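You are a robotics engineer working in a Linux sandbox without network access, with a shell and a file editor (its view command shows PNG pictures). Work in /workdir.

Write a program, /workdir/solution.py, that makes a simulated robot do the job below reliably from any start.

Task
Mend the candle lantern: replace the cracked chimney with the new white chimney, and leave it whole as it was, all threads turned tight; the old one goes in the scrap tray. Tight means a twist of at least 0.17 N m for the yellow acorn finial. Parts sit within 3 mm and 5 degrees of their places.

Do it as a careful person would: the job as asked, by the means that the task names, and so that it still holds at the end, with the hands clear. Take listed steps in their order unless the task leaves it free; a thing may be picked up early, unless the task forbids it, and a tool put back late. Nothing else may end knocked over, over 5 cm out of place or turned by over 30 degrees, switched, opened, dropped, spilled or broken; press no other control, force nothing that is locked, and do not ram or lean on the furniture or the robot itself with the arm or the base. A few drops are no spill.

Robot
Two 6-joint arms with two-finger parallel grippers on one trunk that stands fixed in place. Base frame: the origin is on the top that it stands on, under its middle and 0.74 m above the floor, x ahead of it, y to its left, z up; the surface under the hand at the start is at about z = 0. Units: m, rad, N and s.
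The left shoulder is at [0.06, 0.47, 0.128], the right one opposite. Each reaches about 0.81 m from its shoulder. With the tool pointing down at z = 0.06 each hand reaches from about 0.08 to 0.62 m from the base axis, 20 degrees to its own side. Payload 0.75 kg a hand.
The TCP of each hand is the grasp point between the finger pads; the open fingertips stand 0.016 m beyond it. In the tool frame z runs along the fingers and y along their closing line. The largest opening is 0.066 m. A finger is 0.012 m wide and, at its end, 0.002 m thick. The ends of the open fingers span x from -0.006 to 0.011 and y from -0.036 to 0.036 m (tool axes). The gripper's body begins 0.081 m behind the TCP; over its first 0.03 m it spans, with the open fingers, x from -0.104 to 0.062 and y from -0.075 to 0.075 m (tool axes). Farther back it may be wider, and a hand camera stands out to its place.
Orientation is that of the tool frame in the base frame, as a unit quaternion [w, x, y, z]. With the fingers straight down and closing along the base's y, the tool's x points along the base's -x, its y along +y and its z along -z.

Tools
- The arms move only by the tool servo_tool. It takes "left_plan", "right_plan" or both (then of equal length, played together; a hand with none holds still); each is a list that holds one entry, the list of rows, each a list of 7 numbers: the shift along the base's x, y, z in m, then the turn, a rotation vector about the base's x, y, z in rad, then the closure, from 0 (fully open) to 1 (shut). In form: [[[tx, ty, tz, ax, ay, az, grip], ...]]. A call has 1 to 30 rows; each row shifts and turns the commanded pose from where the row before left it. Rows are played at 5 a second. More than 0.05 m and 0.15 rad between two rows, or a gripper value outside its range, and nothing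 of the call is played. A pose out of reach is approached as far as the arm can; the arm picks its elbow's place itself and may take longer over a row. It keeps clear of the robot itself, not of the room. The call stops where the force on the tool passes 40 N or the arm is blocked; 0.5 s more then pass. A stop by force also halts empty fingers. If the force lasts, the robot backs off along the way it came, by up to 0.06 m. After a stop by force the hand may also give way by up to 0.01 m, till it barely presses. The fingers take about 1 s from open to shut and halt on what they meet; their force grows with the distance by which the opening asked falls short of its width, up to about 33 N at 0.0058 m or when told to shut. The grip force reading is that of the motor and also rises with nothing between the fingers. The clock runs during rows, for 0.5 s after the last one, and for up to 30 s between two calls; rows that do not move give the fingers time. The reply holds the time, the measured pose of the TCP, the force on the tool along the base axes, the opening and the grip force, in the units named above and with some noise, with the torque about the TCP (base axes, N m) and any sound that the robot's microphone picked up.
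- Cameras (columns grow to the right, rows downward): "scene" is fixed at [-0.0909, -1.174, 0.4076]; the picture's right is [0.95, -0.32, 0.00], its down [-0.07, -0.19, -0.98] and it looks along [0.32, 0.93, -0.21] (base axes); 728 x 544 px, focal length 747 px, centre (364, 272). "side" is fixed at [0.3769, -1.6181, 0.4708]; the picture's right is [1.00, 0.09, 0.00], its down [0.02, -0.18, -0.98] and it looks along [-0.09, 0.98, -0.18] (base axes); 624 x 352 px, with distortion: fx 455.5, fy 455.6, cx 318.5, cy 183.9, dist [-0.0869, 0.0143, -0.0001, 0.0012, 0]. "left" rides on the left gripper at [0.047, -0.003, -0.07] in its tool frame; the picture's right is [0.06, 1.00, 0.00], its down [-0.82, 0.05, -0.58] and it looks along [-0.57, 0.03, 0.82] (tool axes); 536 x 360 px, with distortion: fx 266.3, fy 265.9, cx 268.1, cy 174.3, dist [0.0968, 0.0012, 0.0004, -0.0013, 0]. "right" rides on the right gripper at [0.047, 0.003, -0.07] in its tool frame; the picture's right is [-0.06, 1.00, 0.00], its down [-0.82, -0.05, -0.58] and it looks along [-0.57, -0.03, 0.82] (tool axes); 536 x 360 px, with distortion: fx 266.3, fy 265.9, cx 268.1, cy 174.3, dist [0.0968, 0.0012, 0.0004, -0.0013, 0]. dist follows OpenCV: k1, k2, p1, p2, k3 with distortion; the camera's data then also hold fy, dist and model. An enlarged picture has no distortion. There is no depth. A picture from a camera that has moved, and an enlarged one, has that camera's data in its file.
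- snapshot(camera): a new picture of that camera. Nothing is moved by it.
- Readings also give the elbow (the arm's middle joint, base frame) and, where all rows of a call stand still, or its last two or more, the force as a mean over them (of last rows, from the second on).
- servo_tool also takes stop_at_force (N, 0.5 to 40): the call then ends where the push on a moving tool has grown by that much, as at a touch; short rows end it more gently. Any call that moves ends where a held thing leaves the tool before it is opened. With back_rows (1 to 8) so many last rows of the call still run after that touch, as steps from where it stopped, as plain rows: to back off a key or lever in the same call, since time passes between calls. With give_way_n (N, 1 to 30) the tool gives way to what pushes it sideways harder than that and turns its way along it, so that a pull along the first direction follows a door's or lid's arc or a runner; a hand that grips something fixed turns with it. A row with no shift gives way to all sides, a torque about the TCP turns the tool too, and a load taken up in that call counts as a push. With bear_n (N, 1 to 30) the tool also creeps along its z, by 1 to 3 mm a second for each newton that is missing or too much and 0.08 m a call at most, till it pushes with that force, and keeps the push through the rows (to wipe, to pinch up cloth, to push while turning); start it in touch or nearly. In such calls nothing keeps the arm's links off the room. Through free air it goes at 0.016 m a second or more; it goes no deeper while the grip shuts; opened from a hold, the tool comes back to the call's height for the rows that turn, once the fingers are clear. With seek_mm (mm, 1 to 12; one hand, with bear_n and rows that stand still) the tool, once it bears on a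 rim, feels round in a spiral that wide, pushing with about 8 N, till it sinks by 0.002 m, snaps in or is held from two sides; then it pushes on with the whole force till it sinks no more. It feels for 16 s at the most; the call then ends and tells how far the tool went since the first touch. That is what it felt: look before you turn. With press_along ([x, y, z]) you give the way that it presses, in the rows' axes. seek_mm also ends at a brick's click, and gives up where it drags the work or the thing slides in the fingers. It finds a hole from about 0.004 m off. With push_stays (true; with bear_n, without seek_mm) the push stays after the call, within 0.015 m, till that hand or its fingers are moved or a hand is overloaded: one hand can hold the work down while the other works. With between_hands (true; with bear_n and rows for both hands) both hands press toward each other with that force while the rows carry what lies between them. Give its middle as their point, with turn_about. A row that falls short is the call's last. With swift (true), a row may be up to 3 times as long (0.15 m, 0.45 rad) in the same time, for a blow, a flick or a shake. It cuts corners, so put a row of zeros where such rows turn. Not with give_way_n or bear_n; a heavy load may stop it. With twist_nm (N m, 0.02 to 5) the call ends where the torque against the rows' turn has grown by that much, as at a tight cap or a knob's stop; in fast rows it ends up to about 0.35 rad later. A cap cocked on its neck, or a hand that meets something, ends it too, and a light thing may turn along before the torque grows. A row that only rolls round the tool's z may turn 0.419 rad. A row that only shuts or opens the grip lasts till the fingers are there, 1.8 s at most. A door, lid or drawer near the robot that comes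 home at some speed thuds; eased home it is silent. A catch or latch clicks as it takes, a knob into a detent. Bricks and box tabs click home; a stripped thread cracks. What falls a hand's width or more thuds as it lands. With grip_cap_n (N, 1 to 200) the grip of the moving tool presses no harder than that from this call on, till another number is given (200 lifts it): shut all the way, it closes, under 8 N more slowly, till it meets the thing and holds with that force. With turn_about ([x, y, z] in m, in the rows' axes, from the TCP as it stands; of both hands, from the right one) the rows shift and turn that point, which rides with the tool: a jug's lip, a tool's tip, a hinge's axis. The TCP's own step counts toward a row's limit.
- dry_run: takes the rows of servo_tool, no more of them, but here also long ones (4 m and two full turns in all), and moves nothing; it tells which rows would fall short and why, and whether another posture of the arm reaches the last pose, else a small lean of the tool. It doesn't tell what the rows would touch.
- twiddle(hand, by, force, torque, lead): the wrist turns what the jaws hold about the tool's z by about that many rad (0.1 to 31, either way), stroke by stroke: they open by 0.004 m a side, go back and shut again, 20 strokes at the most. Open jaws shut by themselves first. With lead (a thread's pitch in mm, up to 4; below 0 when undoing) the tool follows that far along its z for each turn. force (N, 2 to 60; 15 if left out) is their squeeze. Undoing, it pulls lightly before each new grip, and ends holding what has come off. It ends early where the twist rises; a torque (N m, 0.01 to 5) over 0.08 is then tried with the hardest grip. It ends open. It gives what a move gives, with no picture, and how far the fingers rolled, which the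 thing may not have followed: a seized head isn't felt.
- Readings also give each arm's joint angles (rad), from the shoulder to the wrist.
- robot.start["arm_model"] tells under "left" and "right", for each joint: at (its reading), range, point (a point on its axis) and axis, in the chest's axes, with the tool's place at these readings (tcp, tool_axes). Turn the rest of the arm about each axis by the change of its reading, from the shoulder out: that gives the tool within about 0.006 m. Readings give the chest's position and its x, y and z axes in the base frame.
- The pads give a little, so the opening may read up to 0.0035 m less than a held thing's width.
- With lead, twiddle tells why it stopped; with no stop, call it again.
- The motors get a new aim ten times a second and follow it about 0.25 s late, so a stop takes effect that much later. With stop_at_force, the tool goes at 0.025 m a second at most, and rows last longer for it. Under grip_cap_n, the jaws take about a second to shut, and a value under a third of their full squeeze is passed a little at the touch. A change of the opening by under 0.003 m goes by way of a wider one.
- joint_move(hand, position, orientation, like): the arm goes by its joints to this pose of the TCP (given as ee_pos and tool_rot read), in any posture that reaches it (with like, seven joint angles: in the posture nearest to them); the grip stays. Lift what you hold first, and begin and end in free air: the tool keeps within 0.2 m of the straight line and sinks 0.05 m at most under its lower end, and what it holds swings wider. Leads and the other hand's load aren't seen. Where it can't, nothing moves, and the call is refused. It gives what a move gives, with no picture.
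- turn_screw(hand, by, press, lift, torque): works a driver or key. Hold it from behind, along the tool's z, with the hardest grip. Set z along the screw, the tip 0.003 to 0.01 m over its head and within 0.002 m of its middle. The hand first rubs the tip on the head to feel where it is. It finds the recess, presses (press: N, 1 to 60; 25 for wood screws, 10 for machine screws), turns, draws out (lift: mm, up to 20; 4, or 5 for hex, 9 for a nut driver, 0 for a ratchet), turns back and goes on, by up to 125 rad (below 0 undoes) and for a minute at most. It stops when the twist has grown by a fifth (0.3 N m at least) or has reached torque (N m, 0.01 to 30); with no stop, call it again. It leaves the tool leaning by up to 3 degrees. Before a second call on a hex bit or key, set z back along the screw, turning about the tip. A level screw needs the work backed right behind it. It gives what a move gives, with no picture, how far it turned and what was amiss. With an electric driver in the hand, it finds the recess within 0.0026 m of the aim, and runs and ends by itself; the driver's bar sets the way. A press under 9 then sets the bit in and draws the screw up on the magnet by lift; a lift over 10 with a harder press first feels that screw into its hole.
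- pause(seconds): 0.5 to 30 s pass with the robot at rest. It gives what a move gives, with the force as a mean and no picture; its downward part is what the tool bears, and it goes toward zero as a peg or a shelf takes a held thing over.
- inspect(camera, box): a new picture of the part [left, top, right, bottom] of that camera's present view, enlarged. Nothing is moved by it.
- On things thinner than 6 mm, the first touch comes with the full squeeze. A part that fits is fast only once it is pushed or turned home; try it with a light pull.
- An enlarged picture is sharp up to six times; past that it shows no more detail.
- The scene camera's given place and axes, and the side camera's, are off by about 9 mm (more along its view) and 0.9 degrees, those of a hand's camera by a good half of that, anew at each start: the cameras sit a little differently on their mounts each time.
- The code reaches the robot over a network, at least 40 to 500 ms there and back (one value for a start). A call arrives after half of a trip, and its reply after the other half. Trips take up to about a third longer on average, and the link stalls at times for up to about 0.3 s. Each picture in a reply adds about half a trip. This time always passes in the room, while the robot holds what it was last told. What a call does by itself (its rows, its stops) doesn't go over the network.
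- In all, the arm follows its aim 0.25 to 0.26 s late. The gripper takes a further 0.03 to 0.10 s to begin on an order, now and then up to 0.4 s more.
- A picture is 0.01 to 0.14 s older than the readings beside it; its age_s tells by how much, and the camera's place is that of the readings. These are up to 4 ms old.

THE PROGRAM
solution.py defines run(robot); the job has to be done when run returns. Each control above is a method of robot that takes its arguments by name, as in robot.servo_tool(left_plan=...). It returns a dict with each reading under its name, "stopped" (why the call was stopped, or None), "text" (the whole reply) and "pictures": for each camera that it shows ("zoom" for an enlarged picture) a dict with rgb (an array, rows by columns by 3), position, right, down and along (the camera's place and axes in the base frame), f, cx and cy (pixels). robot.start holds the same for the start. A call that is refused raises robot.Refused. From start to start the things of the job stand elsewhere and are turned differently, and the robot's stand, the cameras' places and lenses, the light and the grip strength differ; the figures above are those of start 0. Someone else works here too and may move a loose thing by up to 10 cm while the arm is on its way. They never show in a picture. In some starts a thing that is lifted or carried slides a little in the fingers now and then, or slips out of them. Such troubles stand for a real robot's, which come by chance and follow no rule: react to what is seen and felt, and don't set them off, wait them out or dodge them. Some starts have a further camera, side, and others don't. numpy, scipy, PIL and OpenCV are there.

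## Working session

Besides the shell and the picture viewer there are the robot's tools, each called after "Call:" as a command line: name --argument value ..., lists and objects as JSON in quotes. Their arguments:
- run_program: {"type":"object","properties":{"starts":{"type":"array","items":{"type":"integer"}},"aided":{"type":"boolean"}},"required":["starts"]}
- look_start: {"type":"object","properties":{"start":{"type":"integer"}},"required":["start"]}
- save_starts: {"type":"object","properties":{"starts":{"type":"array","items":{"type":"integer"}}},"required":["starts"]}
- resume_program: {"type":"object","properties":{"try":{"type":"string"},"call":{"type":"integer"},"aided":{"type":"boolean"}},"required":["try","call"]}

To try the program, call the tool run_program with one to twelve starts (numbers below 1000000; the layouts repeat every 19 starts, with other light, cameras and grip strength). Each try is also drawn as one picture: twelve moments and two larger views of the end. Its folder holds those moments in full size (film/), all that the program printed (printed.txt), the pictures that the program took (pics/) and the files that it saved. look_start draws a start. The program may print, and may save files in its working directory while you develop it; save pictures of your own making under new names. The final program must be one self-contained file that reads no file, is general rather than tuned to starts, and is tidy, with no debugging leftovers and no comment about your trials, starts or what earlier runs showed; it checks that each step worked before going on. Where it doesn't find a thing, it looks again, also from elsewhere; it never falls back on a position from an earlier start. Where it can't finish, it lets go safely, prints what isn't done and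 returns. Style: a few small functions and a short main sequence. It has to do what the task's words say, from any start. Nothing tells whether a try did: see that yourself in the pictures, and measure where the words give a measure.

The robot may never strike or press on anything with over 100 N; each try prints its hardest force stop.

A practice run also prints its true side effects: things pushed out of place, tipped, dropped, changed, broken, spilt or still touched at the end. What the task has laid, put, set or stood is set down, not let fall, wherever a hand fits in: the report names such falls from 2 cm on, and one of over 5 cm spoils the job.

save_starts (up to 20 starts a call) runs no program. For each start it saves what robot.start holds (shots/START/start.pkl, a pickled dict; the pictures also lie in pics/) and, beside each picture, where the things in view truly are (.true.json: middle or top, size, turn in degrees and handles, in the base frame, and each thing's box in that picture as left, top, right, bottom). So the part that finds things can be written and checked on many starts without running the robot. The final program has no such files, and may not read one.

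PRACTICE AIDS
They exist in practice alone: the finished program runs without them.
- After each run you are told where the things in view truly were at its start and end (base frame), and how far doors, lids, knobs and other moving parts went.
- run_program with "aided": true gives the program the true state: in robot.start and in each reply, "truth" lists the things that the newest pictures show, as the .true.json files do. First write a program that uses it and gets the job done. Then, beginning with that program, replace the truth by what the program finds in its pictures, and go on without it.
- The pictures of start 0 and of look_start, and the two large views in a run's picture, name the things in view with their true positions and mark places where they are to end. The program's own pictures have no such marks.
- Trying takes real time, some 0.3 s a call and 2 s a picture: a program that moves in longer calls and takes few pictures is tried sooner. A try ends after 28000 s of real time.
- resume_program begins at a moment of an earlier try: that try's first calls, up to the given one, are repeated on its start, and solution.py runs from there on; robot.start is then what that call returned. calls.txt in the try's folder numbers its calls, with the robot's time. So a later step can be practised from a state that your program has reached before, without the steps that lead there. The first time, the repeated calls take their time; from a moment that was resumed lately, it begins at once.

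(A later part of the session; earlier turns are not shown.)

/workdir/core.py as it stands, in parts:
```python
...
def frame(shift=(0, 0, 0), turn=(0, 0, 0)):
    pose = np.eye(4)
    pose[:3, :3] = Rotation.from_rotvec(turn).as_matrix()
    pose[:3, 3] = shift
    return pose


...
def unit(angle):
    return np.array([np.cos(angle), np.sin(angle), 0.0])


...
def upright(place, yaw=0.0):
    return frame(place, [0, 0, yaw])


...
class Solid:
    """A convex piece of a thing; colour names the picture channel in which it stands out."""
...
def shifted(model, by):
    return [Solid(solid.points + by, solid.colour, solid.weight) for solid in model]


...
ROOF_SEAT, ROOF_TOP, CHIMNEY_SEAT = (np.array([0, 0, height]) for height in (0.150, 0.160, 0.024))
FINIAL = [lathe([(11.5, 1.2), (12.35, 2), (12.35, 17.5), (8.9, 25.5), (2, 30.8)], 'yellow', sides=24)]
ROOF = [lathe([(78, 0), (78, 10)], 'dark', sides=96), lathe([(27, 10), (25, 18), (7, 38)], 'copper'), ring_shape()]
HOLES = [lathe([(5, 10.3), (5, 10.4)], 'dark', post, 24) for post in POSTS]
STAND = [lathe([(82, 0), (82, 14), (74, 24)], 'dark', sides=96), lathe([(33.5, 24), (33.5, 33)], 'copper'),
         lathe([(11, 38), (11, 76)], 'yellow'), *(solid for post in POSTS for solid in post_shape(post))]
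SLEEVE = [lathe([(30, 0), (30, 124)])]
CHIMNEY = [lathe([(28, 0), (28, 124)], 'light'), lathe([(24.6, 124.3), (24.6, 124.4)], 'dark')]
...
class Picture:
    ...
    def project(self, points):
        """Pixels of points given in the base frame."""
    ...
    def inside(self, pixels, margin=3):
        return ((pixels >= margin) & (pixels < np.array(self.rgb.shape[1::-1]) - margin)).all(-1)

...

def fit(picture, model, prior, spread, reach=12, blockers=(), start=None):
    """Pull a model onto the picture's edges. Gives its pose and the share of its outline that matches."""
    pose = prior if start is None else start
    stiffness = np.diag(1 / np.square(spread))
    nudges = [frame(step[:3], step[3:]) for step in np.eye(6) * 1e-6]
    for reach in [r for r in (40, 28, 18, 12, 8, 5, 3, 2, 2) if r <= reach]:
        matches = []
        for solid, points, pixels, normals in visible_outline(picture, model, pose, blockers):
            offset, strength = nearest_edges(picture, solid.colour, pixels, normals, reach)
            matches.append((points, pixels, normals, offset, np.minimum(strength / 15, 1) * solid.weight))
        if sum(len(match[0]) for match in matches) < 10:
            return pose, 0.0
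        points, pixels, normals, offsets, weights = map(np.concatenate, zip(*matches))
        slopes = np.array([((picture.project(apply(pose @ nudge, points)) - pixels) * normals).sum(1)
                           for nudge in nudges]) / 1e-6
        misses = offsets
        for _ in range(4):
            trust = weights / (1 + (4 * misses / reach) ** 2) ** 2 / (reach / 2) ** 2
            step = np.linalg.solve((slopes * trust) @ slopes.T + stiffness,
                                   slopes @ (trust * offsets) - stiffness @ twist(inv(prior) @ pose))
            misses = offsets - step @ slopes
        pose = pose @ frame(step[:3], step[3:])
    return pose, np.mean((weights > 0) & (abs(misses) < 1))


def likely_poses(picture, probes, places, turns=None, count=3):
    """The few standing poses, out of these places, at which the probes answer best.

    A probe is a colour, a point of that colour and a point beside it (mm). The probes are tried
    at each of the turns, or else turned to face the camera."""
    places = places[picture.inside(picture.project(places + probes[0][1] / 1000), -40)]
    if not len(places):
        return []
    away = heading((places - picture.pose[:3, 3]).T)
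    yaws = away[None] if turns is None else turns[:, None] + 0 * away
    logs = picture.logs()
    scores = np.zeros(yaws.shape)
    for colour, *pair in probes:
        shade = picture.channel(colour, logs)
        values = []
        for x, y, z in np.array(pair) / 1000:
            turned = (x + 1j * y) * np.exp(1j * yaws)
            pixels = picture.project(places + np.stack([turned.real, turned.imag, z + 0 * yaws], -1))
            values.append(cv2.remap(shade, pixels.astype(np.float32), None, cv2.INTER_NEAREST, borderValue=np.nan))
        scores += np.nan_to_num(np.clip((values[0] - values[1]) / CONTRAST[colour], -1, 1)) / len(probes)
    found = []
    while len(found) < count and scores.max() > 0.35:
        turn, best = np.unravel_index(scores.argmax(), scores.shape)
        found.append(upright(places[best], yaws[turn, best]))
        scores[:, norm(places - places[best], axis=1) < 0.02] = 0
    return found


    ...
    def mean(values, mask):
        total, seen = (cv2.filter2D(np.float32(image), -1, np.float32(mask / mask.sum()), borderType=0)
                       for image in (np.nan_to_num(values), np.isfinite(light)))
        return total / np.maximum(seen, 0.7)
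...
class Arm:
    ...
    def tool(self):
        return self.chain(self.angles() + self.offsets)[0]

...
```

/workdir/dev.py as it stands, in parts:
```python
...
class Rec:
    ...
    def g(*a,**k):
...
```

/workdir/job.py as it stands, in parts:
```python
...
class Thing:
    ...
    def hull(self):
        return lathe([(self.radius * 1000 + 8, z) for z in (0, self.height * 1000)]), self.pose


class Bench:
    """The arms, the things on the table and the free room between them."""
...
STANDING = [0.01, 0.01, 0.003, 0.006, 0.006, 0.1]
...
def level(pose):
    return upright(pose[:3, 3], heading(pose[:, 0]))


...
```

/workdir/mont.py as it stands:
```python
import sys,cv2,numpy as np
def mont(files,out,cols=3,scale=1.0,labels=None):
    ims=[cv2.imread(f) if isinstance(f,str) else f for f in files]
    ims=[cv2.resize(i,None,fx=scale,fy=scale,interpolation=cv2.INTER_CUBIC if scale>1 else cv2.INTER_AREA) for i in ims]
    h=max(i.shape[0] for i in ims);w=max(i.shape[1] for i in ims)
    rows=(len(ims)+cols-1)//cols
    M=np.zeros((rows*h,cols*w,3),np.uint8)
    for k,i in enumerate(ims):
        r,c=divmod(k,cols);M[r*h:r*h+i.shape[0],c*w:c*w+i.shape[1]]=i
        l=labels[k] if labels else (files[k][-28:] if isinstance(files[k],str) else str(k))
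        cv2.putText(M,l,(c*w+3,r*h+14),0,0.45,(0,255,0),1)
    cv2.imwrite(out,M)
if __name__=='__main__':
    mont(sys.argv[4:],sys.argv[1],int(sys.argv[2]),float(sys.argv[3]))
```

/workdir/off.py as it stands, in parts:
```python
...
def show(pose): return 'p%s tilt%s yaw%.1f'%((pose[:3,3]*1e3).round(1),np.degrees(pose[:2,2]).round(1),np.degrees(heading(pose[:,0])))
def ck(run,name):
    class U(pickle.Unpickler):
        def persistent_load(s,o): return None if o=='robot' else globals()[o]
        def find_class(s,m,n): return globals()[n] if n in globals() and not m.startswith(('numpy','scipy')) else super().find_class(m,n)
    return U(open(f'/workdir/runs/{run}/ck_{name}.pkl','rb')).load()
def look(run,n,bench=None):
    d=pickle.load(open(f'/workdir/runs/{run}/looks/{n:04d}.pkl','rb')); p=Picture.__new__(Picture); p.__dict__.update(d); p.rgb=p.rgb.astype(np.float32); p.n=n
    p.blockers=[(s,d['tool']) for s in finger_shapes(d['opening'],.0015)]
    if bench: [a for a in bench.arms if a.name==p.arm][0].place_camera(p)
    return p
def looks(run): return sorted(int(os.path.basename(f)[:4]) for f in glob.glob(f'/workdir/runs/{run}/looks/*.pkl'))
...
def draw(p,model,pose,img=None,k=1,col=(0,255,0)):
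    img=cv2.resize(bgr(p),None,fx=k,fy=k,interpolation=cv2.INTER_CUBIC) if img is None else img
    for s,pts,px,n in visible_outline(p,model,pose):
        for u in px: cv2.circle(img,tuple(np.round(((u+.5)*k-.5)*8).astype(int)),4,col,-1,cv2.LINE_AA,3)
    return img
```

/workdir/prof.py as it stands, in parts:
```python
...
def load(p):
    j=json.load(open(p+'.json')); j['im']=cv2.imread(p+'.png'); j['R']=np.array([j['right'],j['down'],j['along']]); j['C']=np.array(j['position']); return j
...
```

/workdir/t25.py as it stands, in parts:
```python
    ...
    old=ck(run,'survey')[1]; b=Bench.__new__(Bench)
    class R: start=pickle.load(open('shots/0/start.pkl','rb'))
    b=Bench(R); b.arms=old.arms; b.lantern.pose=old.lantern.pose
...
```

```bash
cd /workdir && cat > t26.py <<'E'
from off import *
def tray_shape(rb,rt,c):
    pts=[[sx*(x-c)+ (c-inset)*np.cos(a)*sx, sy*(y-c)+(c-inset)*np.sin(a)*sy, z] for x,y in[(60,80)] for sx in(1,-1) for sy in(1,-1) for a in np.linspace(0,np.pi/2,4) for inset,z in((rb,0),(rt,30))]
    return [Solid(np.array(pts)/1000,'dark')]
T=tray_shape(0,0,10); ims=[]
run='019_start3'
for n in(328,330,289,332,316,313):
    p=look(run,n); B=[(s,upright([.332,-.285,.004])) for s in CHIMNEY] if n>320 else []
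    if p.load: p.blockers+=[(s,p.tool@p.grip) for s in CHIMNEY]
    pose,q=fit(p,T,upright([.331,-.284,0],np.pi/2+.05),STANDING,12,B); print(n,show(pose),round(q,2))
    im=draw(p,T,pose,k=3); c=(p.project(pose[:3,3])*3).astype(int); x=np.clip(c[0]-300,0,1008); y=np.clip(c[1]-250,0,580); ims.append(im[y:y+500,x:x+600])
for run in ('015_start8','015_start1','015_start15','015_start3','015_start4','015_start14'):
    b=ck(run,'survey')[1]
    for n in looks(run)[7:11]:
        p=look(run,n,b)
        if not p.inside(p.project(b.tray.place),20): continue
        pose,q=fit(p,T,b.tray.pose,STANDING,12,[b.new.hull()]); print(run,n,show(pose),round(q,2),[(t['centre'],t['yaw']) for t in p.truth if 'tray' in t['name'] and 'centre' in t])
mont(ims,'v/a.png',3)
E
python3 t26.py
```

```text
328 p[ 326.8 -288.9    1.1] tilt[-0.  0.] yaw90.3 0.92
330 p[ 330.7 -286.9    3. ] tilt[0. 0.] yaw90.3 0.82
289 p[ 332.  -285.6    0.1] tilt[-0.  0.] yaw90.6 0.66
332 p[ 332.2 -286.5    0.1] tilt[-0.  0.] yaw90.1 0.62
316 p[ 326.2 -291.2   -3.2] tilt[-0.  0.] yaw92.2 0.55
313 p[ 326.6 -289.4    1.3] tilt[ 0. -0.] yaw90.4 0.85
015_start8 21 p[ 275.3 -292.2   -1. ] tilt[-0.  0.] yaw89.7 0.69 [([0.275, -0.29, 0.015], -90.0)]
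015_start8 23 p[ 267.5 -282.6   -0.1] tilt[-0. -0.] yaw89.5 0.61 [([0.275, -0.29, 0.015], -90.0)]
015_start8 25 p[ 273.2 -291.     1.9] tilt[ 0. -0.] yaw89.6 0.72 [([0.275, -0.29, 0.015], -90.0)]
015_start8 27 p[ 272.9 -297.    -0.6] tilt[0. 0.] yaw89.3 0.82 [([0.275, -0.29, 0.015], -90.0)]
015_start1 21 p[ 273.4 -283.6   -2.2] tilt[0.  0.1] yaw91.2 0.65 [([0.275, -0.29, 0.015], -90.0)]
015_start1 23 p[ 266.9 -280.1   -0. ] tilt[-0.  0.] yaw91.2 0.58 [([0.275, -0.29, 0.015], -90.0)]
015_start1 25 p[ 274.9 -285.7    0.7] tilt[ 0. -0.] yaw90.9 0.6 [([0.275, -0.29, 0.015], -90.0)]
015_start1 27 p[ 269.6 -288.8    1.1] tilt[-0. -0.] yaw90.9 0.89 [([0.275, -0.29, 0.015], -90.0)]
015_start15 21 p[ 279.  -294.1   -1.4] tilt[0. 0.] yaw90.5 0.93 [([0.275, -0.29, 0.015], -90.0)]
015_start15 23 p[ 279.  -280.7   -0.3] tilt[-0.  0.] yaw90.4 0.39 [([0.275, -0.29, 0.015], -90.0)]
015_start15 25 p[ 277.6 -288.5    2.6] tilt[ 0. -0.] yaw90.4 0.74 [([0.275, -0.29, 0.015], -90.0)]
015_start3 21 p[ 326.5 -288.3   -1.5] tilt[-0.  0.] yaw90.2 0.72 [([0.325, -0.29, 0.015], -90.0)]
015_start3 23 p[ 326.2 -283.4    0.3] tilt[-0.  0.] yaw90.3 0.44 [([0.325, -0.29, 0.015], -90.0)]
015_start3 25 p[ 330.1 -288.3    2.3] tilt[-0. -0.] yaw90.4 0.84 [([0.325, -0.29, 0.015], -90.0)]
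015_start3 27 p[ 329.9 -291.9    0.2] tilt[-0. -0.] yaw90.1 0.76 []
015_start4 21 p[ 397.5 -147.8    0.3] tilt[-0. -0.] yaw7.1 0.82 []
015_start4 23 p[ 397.1 -144.1    0.3] tilt[ 0. -0.] yaw6.4 0.73 []
015_start4 25 p[ 397.3 -145.    -1.2] tilt[0. 0.] yaw6.7 0.72 [([0.397, -0.143, 0.015], 7.0)]
015_start4 27 p[ 398.  -140.4    0.3] tilt[0. 0.] yaw6.0 0.56 []
015_start14 22 p[ 295.2 -330.5    1.8] tilt[ 0. -0.] yaw104.3 0.75 [([0.294, -0.337, 0.015], 105.0)]
015_start14 24 p[ 289.1 -337.8   -0.2] tilt[-0. -0.] yaw104.3 0.65 [([0.294, -0.337, 0.015], 105.0)]
015_start14 26 p[ 291.1 -338.4   -0.4] tilt[ 0. -0.] yaw104.5 0.64 [([0.294, -0.337, 0.015], 105.0)]
```

View /workdir/v/a.png

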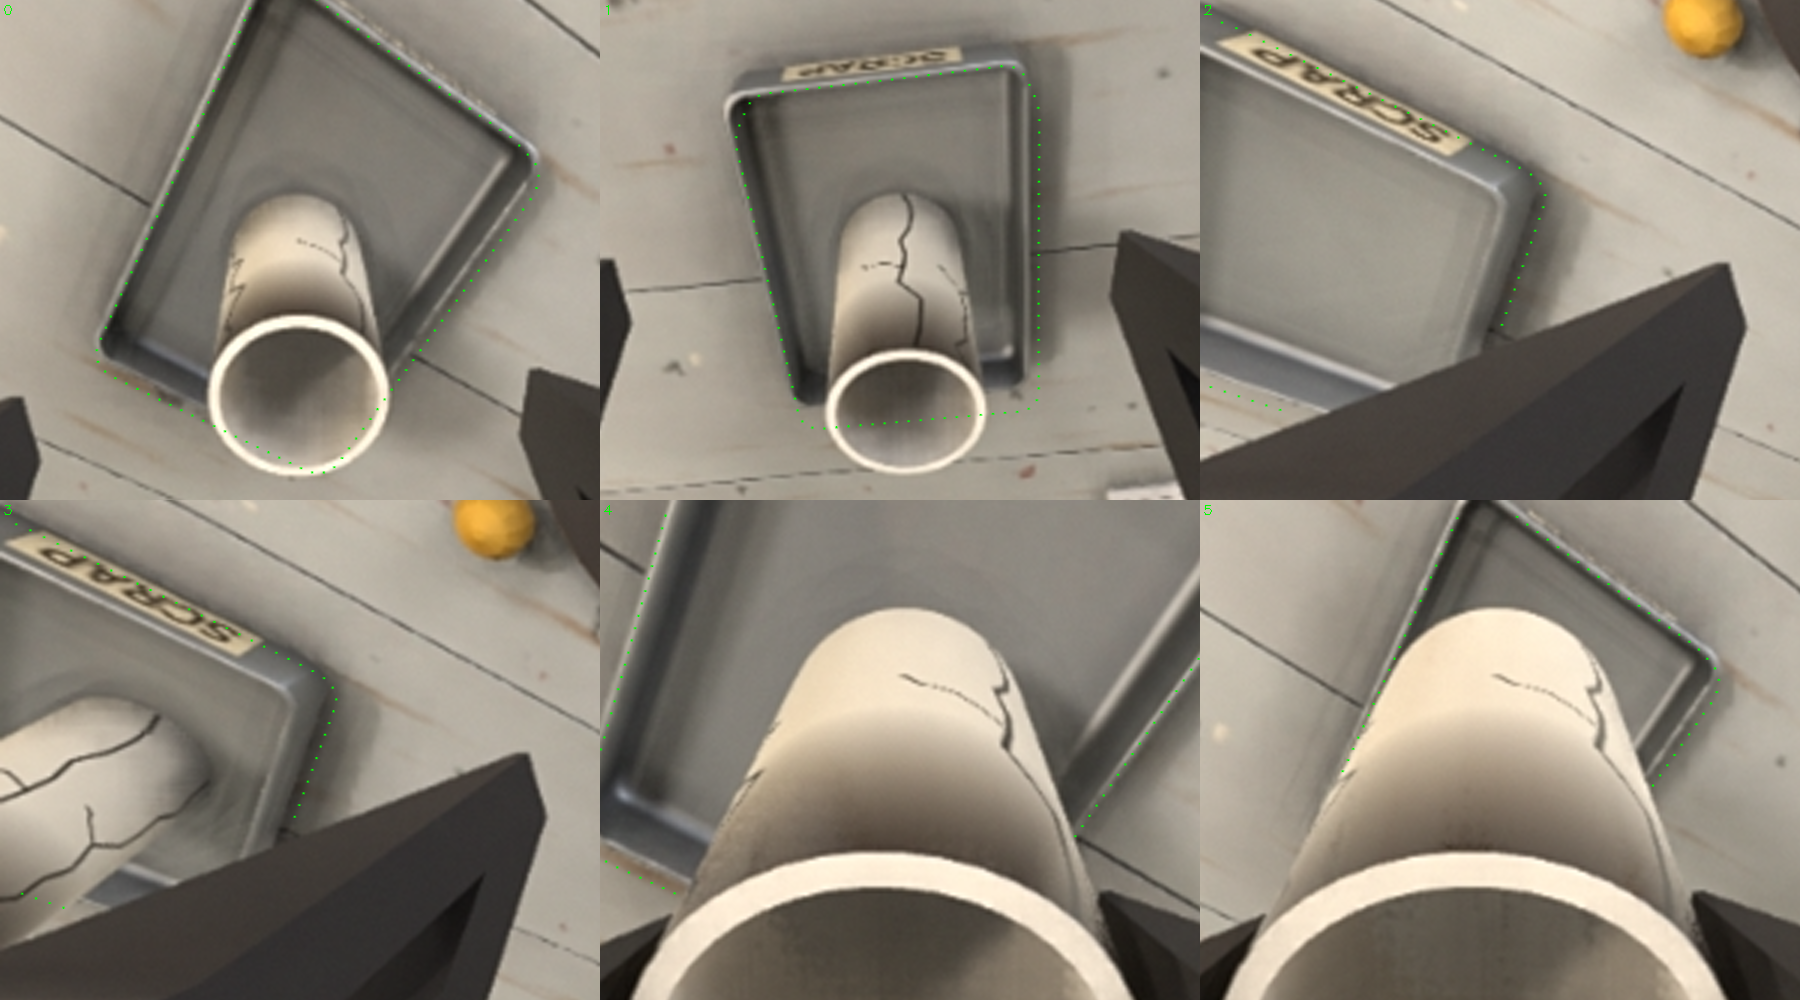

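```bash
cd /workdir && cat > t26.py <<'E'
from off import *
def tray_shape(i,c):
    corner=[(60-i-c+c*np.cos(a),80-i-c+c*np.sin(a)) for a in np.linspace(0,np.pi/2,4)]
    return [Solid(np.array([[x*sx,y*sy,z] for x,y in corner for sx in(1,-1) for sy in(1,-1) for z in(29.9,30)])/1000,'dark')]
cases=[]
run='019_start3'
for n in(328,330,289,332,316,313):
    p=look(run,n); B=[(s,upright([.332,-.285,.004])) for s in CHIMNEY] if n>320 else []
    if p.load: p.blockers+=[(s,p.tool@p.grip) for s in CHIMNEY]
    cases.append((p,upright([.331,-.284,0],np.pi/2+.05),B))
for run in ('015_start8','015_start1','015_start15','015_start3','015_start4','015_start14'):
    b=ck(run,'survey')[1]
    for n in looks(run)[7:10]:
        p=look(run,n,b)
        if p.inside(p.project(b.tray.place),20): cases.append((p,b.tray.pose,[b.new.hull()]))
for i,c in((2,6),(3,6),(4,5),(5,5)):
    T=tray_shape(i,c); R=[fit(p,T,g,STANDING,12,B) for p,g,B in cases]
    print(i,c,np.round([q for _,q in R],2),np.round(np.mean([r[2,3] for r,_ in R]),4))
    print('    shifted',np.round([fit(p,T,g@frame([0,.04,0]),STANDING,12,B)[1] for p,g,B in cases],2))
E
python3 t26.py
```

```text
2 6 [0.99 0.96 0.79 1.   0.97 0.64 0.96 0.99 1.   0.96 0.99 1.   0.98 1.   1.   0.99 0.99 0.99 0.91 1.   0.89 0.99 1.   1.  ] -0.0036
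    shifted [0.79 0.64 0.65 0.72 0.82 0.51 0.64 0.63 0.65 0.71 0.65 0.64 0.56 0.58 0.59 0.69 0.38 0.48 0.32 0.7  0.41 0.46 0.6  0.62]
3 6 [0.99 0.98 0.95 1.   0.96 0.85 0.97 0.99 1.   0.95 0.99 0.99 0.99 1.   1.   1.   1.   0.99 1.   0.85 0.96 0.98 1.   1.  ] -0.0001
    shifted [0.78 0.73 0.73 0.85 0.81 0.73 0.65 0.61 0.65 0.65 0.64 0.65 0.67 0.58 0.59 0.69 0.7  0.67 0.42 0.69 0.5  0.51 0.6  0.59]
4 5 [0.67 0.96 0.95 1.   0.72 0.67 0.97 0.68 1.   0.53 0.99 1.   0.96 1.   1.   0.97 0.99 0.98 0.79 0.87 0.76 0.94 1.   0.99] 0.0025
    shifted [0.78 0.76 0.63 0.8  0.81 0.58 0.66 0.34 0.65 0.45 0.66 0.43 0.67 0.61 0.59 0.62 0.71 0.69 0.36 0.69 0.46 0.51 0.61 0.61]
5 5 [0.71 0.87 0.77 0.97 0.7  0.34 0.51 0.66 0.78 0.68 0.66 0.44 0.96 0.67 0.83 0.51 1.   0.83 0.53 0.85 0.57 0.84 0.64 0.79] 0.0018
    shifted [0.6  0.82 0.63 0.78 0.68 0.46 0.46 0.33 0.39 0.48 0.36 0.4  0.49 0.31 0.38 0.45 0.37 0.48 0.21 0.69 0.36 0.32 0.26 0.51]
```

```bash
cd /workdir && cat > t27.py <<'E'
from off import *
src=open('core.py').read(); a=src.index('def fit('); b_=src.index('def likely_poses')
exec(src[a:b_].replace("return pose, 0.0","return pose,(0,0,0)").replace("return pose, np.mean((weights > 0) & (abs(misses) < 1))","return pose,[np.mean((weights > w) & (abs(misses) < 1)) for w in (0,.3,.45)]"))
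def tray_shape(i,c):
    corner=[(60-i-c+c*np.cos(a),80-i-c+c*np.sin(a)) for a in np.linspace(0,np.pi/2,4)]
    return [Solid(np.array([[x*sx,y*sy,z] for x,y in corner for sx in(1,-1) for sy in(1,-1) for z in(29.9,30)])/1000,'dark')]
rng=np.random.default_rng(0)
class R: start=pickle.load(open('shots/0/start.pkl','rb'))
B=Bench(R); whole=B.lantern.model
res={}
def test(name,p,model,pose):
    if not p.inside(p.project(pose[:3,3]),30): return
    q=fit(p,model,level(pose),STANDING,12)[1]
    if q[0]==0: return
    res.setdefault(name,[[],[]])[0].append(q)
    for k in range(2):
        g=frame(rng.uniform(.04,.1)*unit(rng.uniform(0,7)))@level(pose); r,q=fit(p,model,g,STANDING,12)
        if norm(r[:2,3]-pose[:2,3])>.012 and q[0]>0: res[name][1].append(q)
for run in ('015_start8','015_start1','015_start15','015_start3','015_start4','015_start14'):
    b=ck(run,'survey')[1]
    for k,n in enumerate(looks(run)[:14]):
        p=look(run,n,b)
        if k in(4,5,6,11,12,13): test('whole',p,whole,b.lantern.pose)
        if k in(7,8,9): test('tray',p,tray_shape(3,6),b.tray.pose)
        if norm((p.pose[:3,3]-b.new.place)[:2])<.3: test('chimney',p,CHIMNEY,b.new.pose)
run='019_start3'; L=upright([.2255,.0066,0],np.radians(-75.6))
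for n in(283,285,287,289,291): 
    test('roof',look(run,n),ROOF+HOLES,upright([.074,-.1225,0],np.radians(-58.6))); test('finial',look(run,n),FINIAL,upright([.146,-.191,0]))
for n in(289,291,293,296): test('open',look(run,n),STAND+shifted(SLEEVE,CHIMNEY_SEAT),L)
for n in(332,334,336,338): test('bare',look(run,n),STAND,L)
for n in(328,330): test('old',look(run,n),CHIMNEY,upright([.332,-.285,.004]))
for k,(t,f) in res.items():
    print(k,len(t),len(f),'true min/10%/med',np.percentile(t,[0,10,50],axis=0).T.round(2).tolist(),'\n      false med/90%/max',np.percentile(f,[50,90,100],axis=0).T.round(2).tolist())
E
python3 t27.py
```

```text
whole 36 72 true min/10%/med [[0.76, 0.78, 0.82], [0.74, 0.77, 0.81], [0.65, 0.75, 0.8]] 
      false med/90%/max [[0.09, 0.11, 0.19], [0.07, 0.09, 0.16], [0.05, 0.07, 0.15]]
chimney 22 41 true min/10%/med [[0.48, 0.6, 0.91], [0.48, 0.6, 0.91], [0.48, 0.6, 0.91]] 
      false med/90%/max [[0.14, 0.24, 0.27], [0.12, 0.23, 0.27], [0.1, 0.17, 0.23]]
tray 17 34 true min/10%/med [[0.85, 0.95, 0.99], [0.85, 0.95, 0.99], [0.85, 0.95, 0.99]] 
      false med/90%/max [[0.16, 0.35, 0.54], [0.13, 0.32, 0.52], [0.09, 0.3, 0.51]]
roof 5 10 true min/10%/med [[0.85, 0.86, 0.92], [0.83, 0.85, 0.9], [0.78, 0.82, 0.9]] 
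      false med/90%/max [[0.12, 0.18, 0.18], [0.11, 0.15, 0.15], [0.08, 0.11, 0.13]]
finial 5 4 true min/10%/med [[0.82, 0.83, 0.87], [0.82, 0.83, 0.87], [0.82, 0.83, 0.87]] 
      false med/90%/max [[0.09, 0.12, 0.12], [0.05, 0.11, 0.12], [0.0, 0.0, 0.0]]
open 4 8 true min/10%/med [[0.75, 0.75, 0.76], [0.74, 0.74, 0.76], [0.72, 0.73, 0.76]] 
      false med/90%/max [[0.16, 0.2, 0.21], [0.13, 0.15, 0.15], [0.11, 0.13, 0.15]]
bare 4 8 true min/10%/med [[0.75, 0.76, 0.79], [0.75, 0.75, 0.78], [0.74, 0.74, 0.77]] 
      false med/90%/max [[0.14, 0.2, 0.2], [0.12, 0.17, 0.18], [0.1, 0.14, 0.14]]
old 2 4 true min/10%/med [[0.96, 0.96, 0.97], [0.96, 0.96, 0.97], [0.96, 0.96, 0.97]] 
      false med/90%/max [[0.23, 0.27, 0.27], [0.22, 0.24, 0.25], [0.21, 0.22, 0.23]]
```

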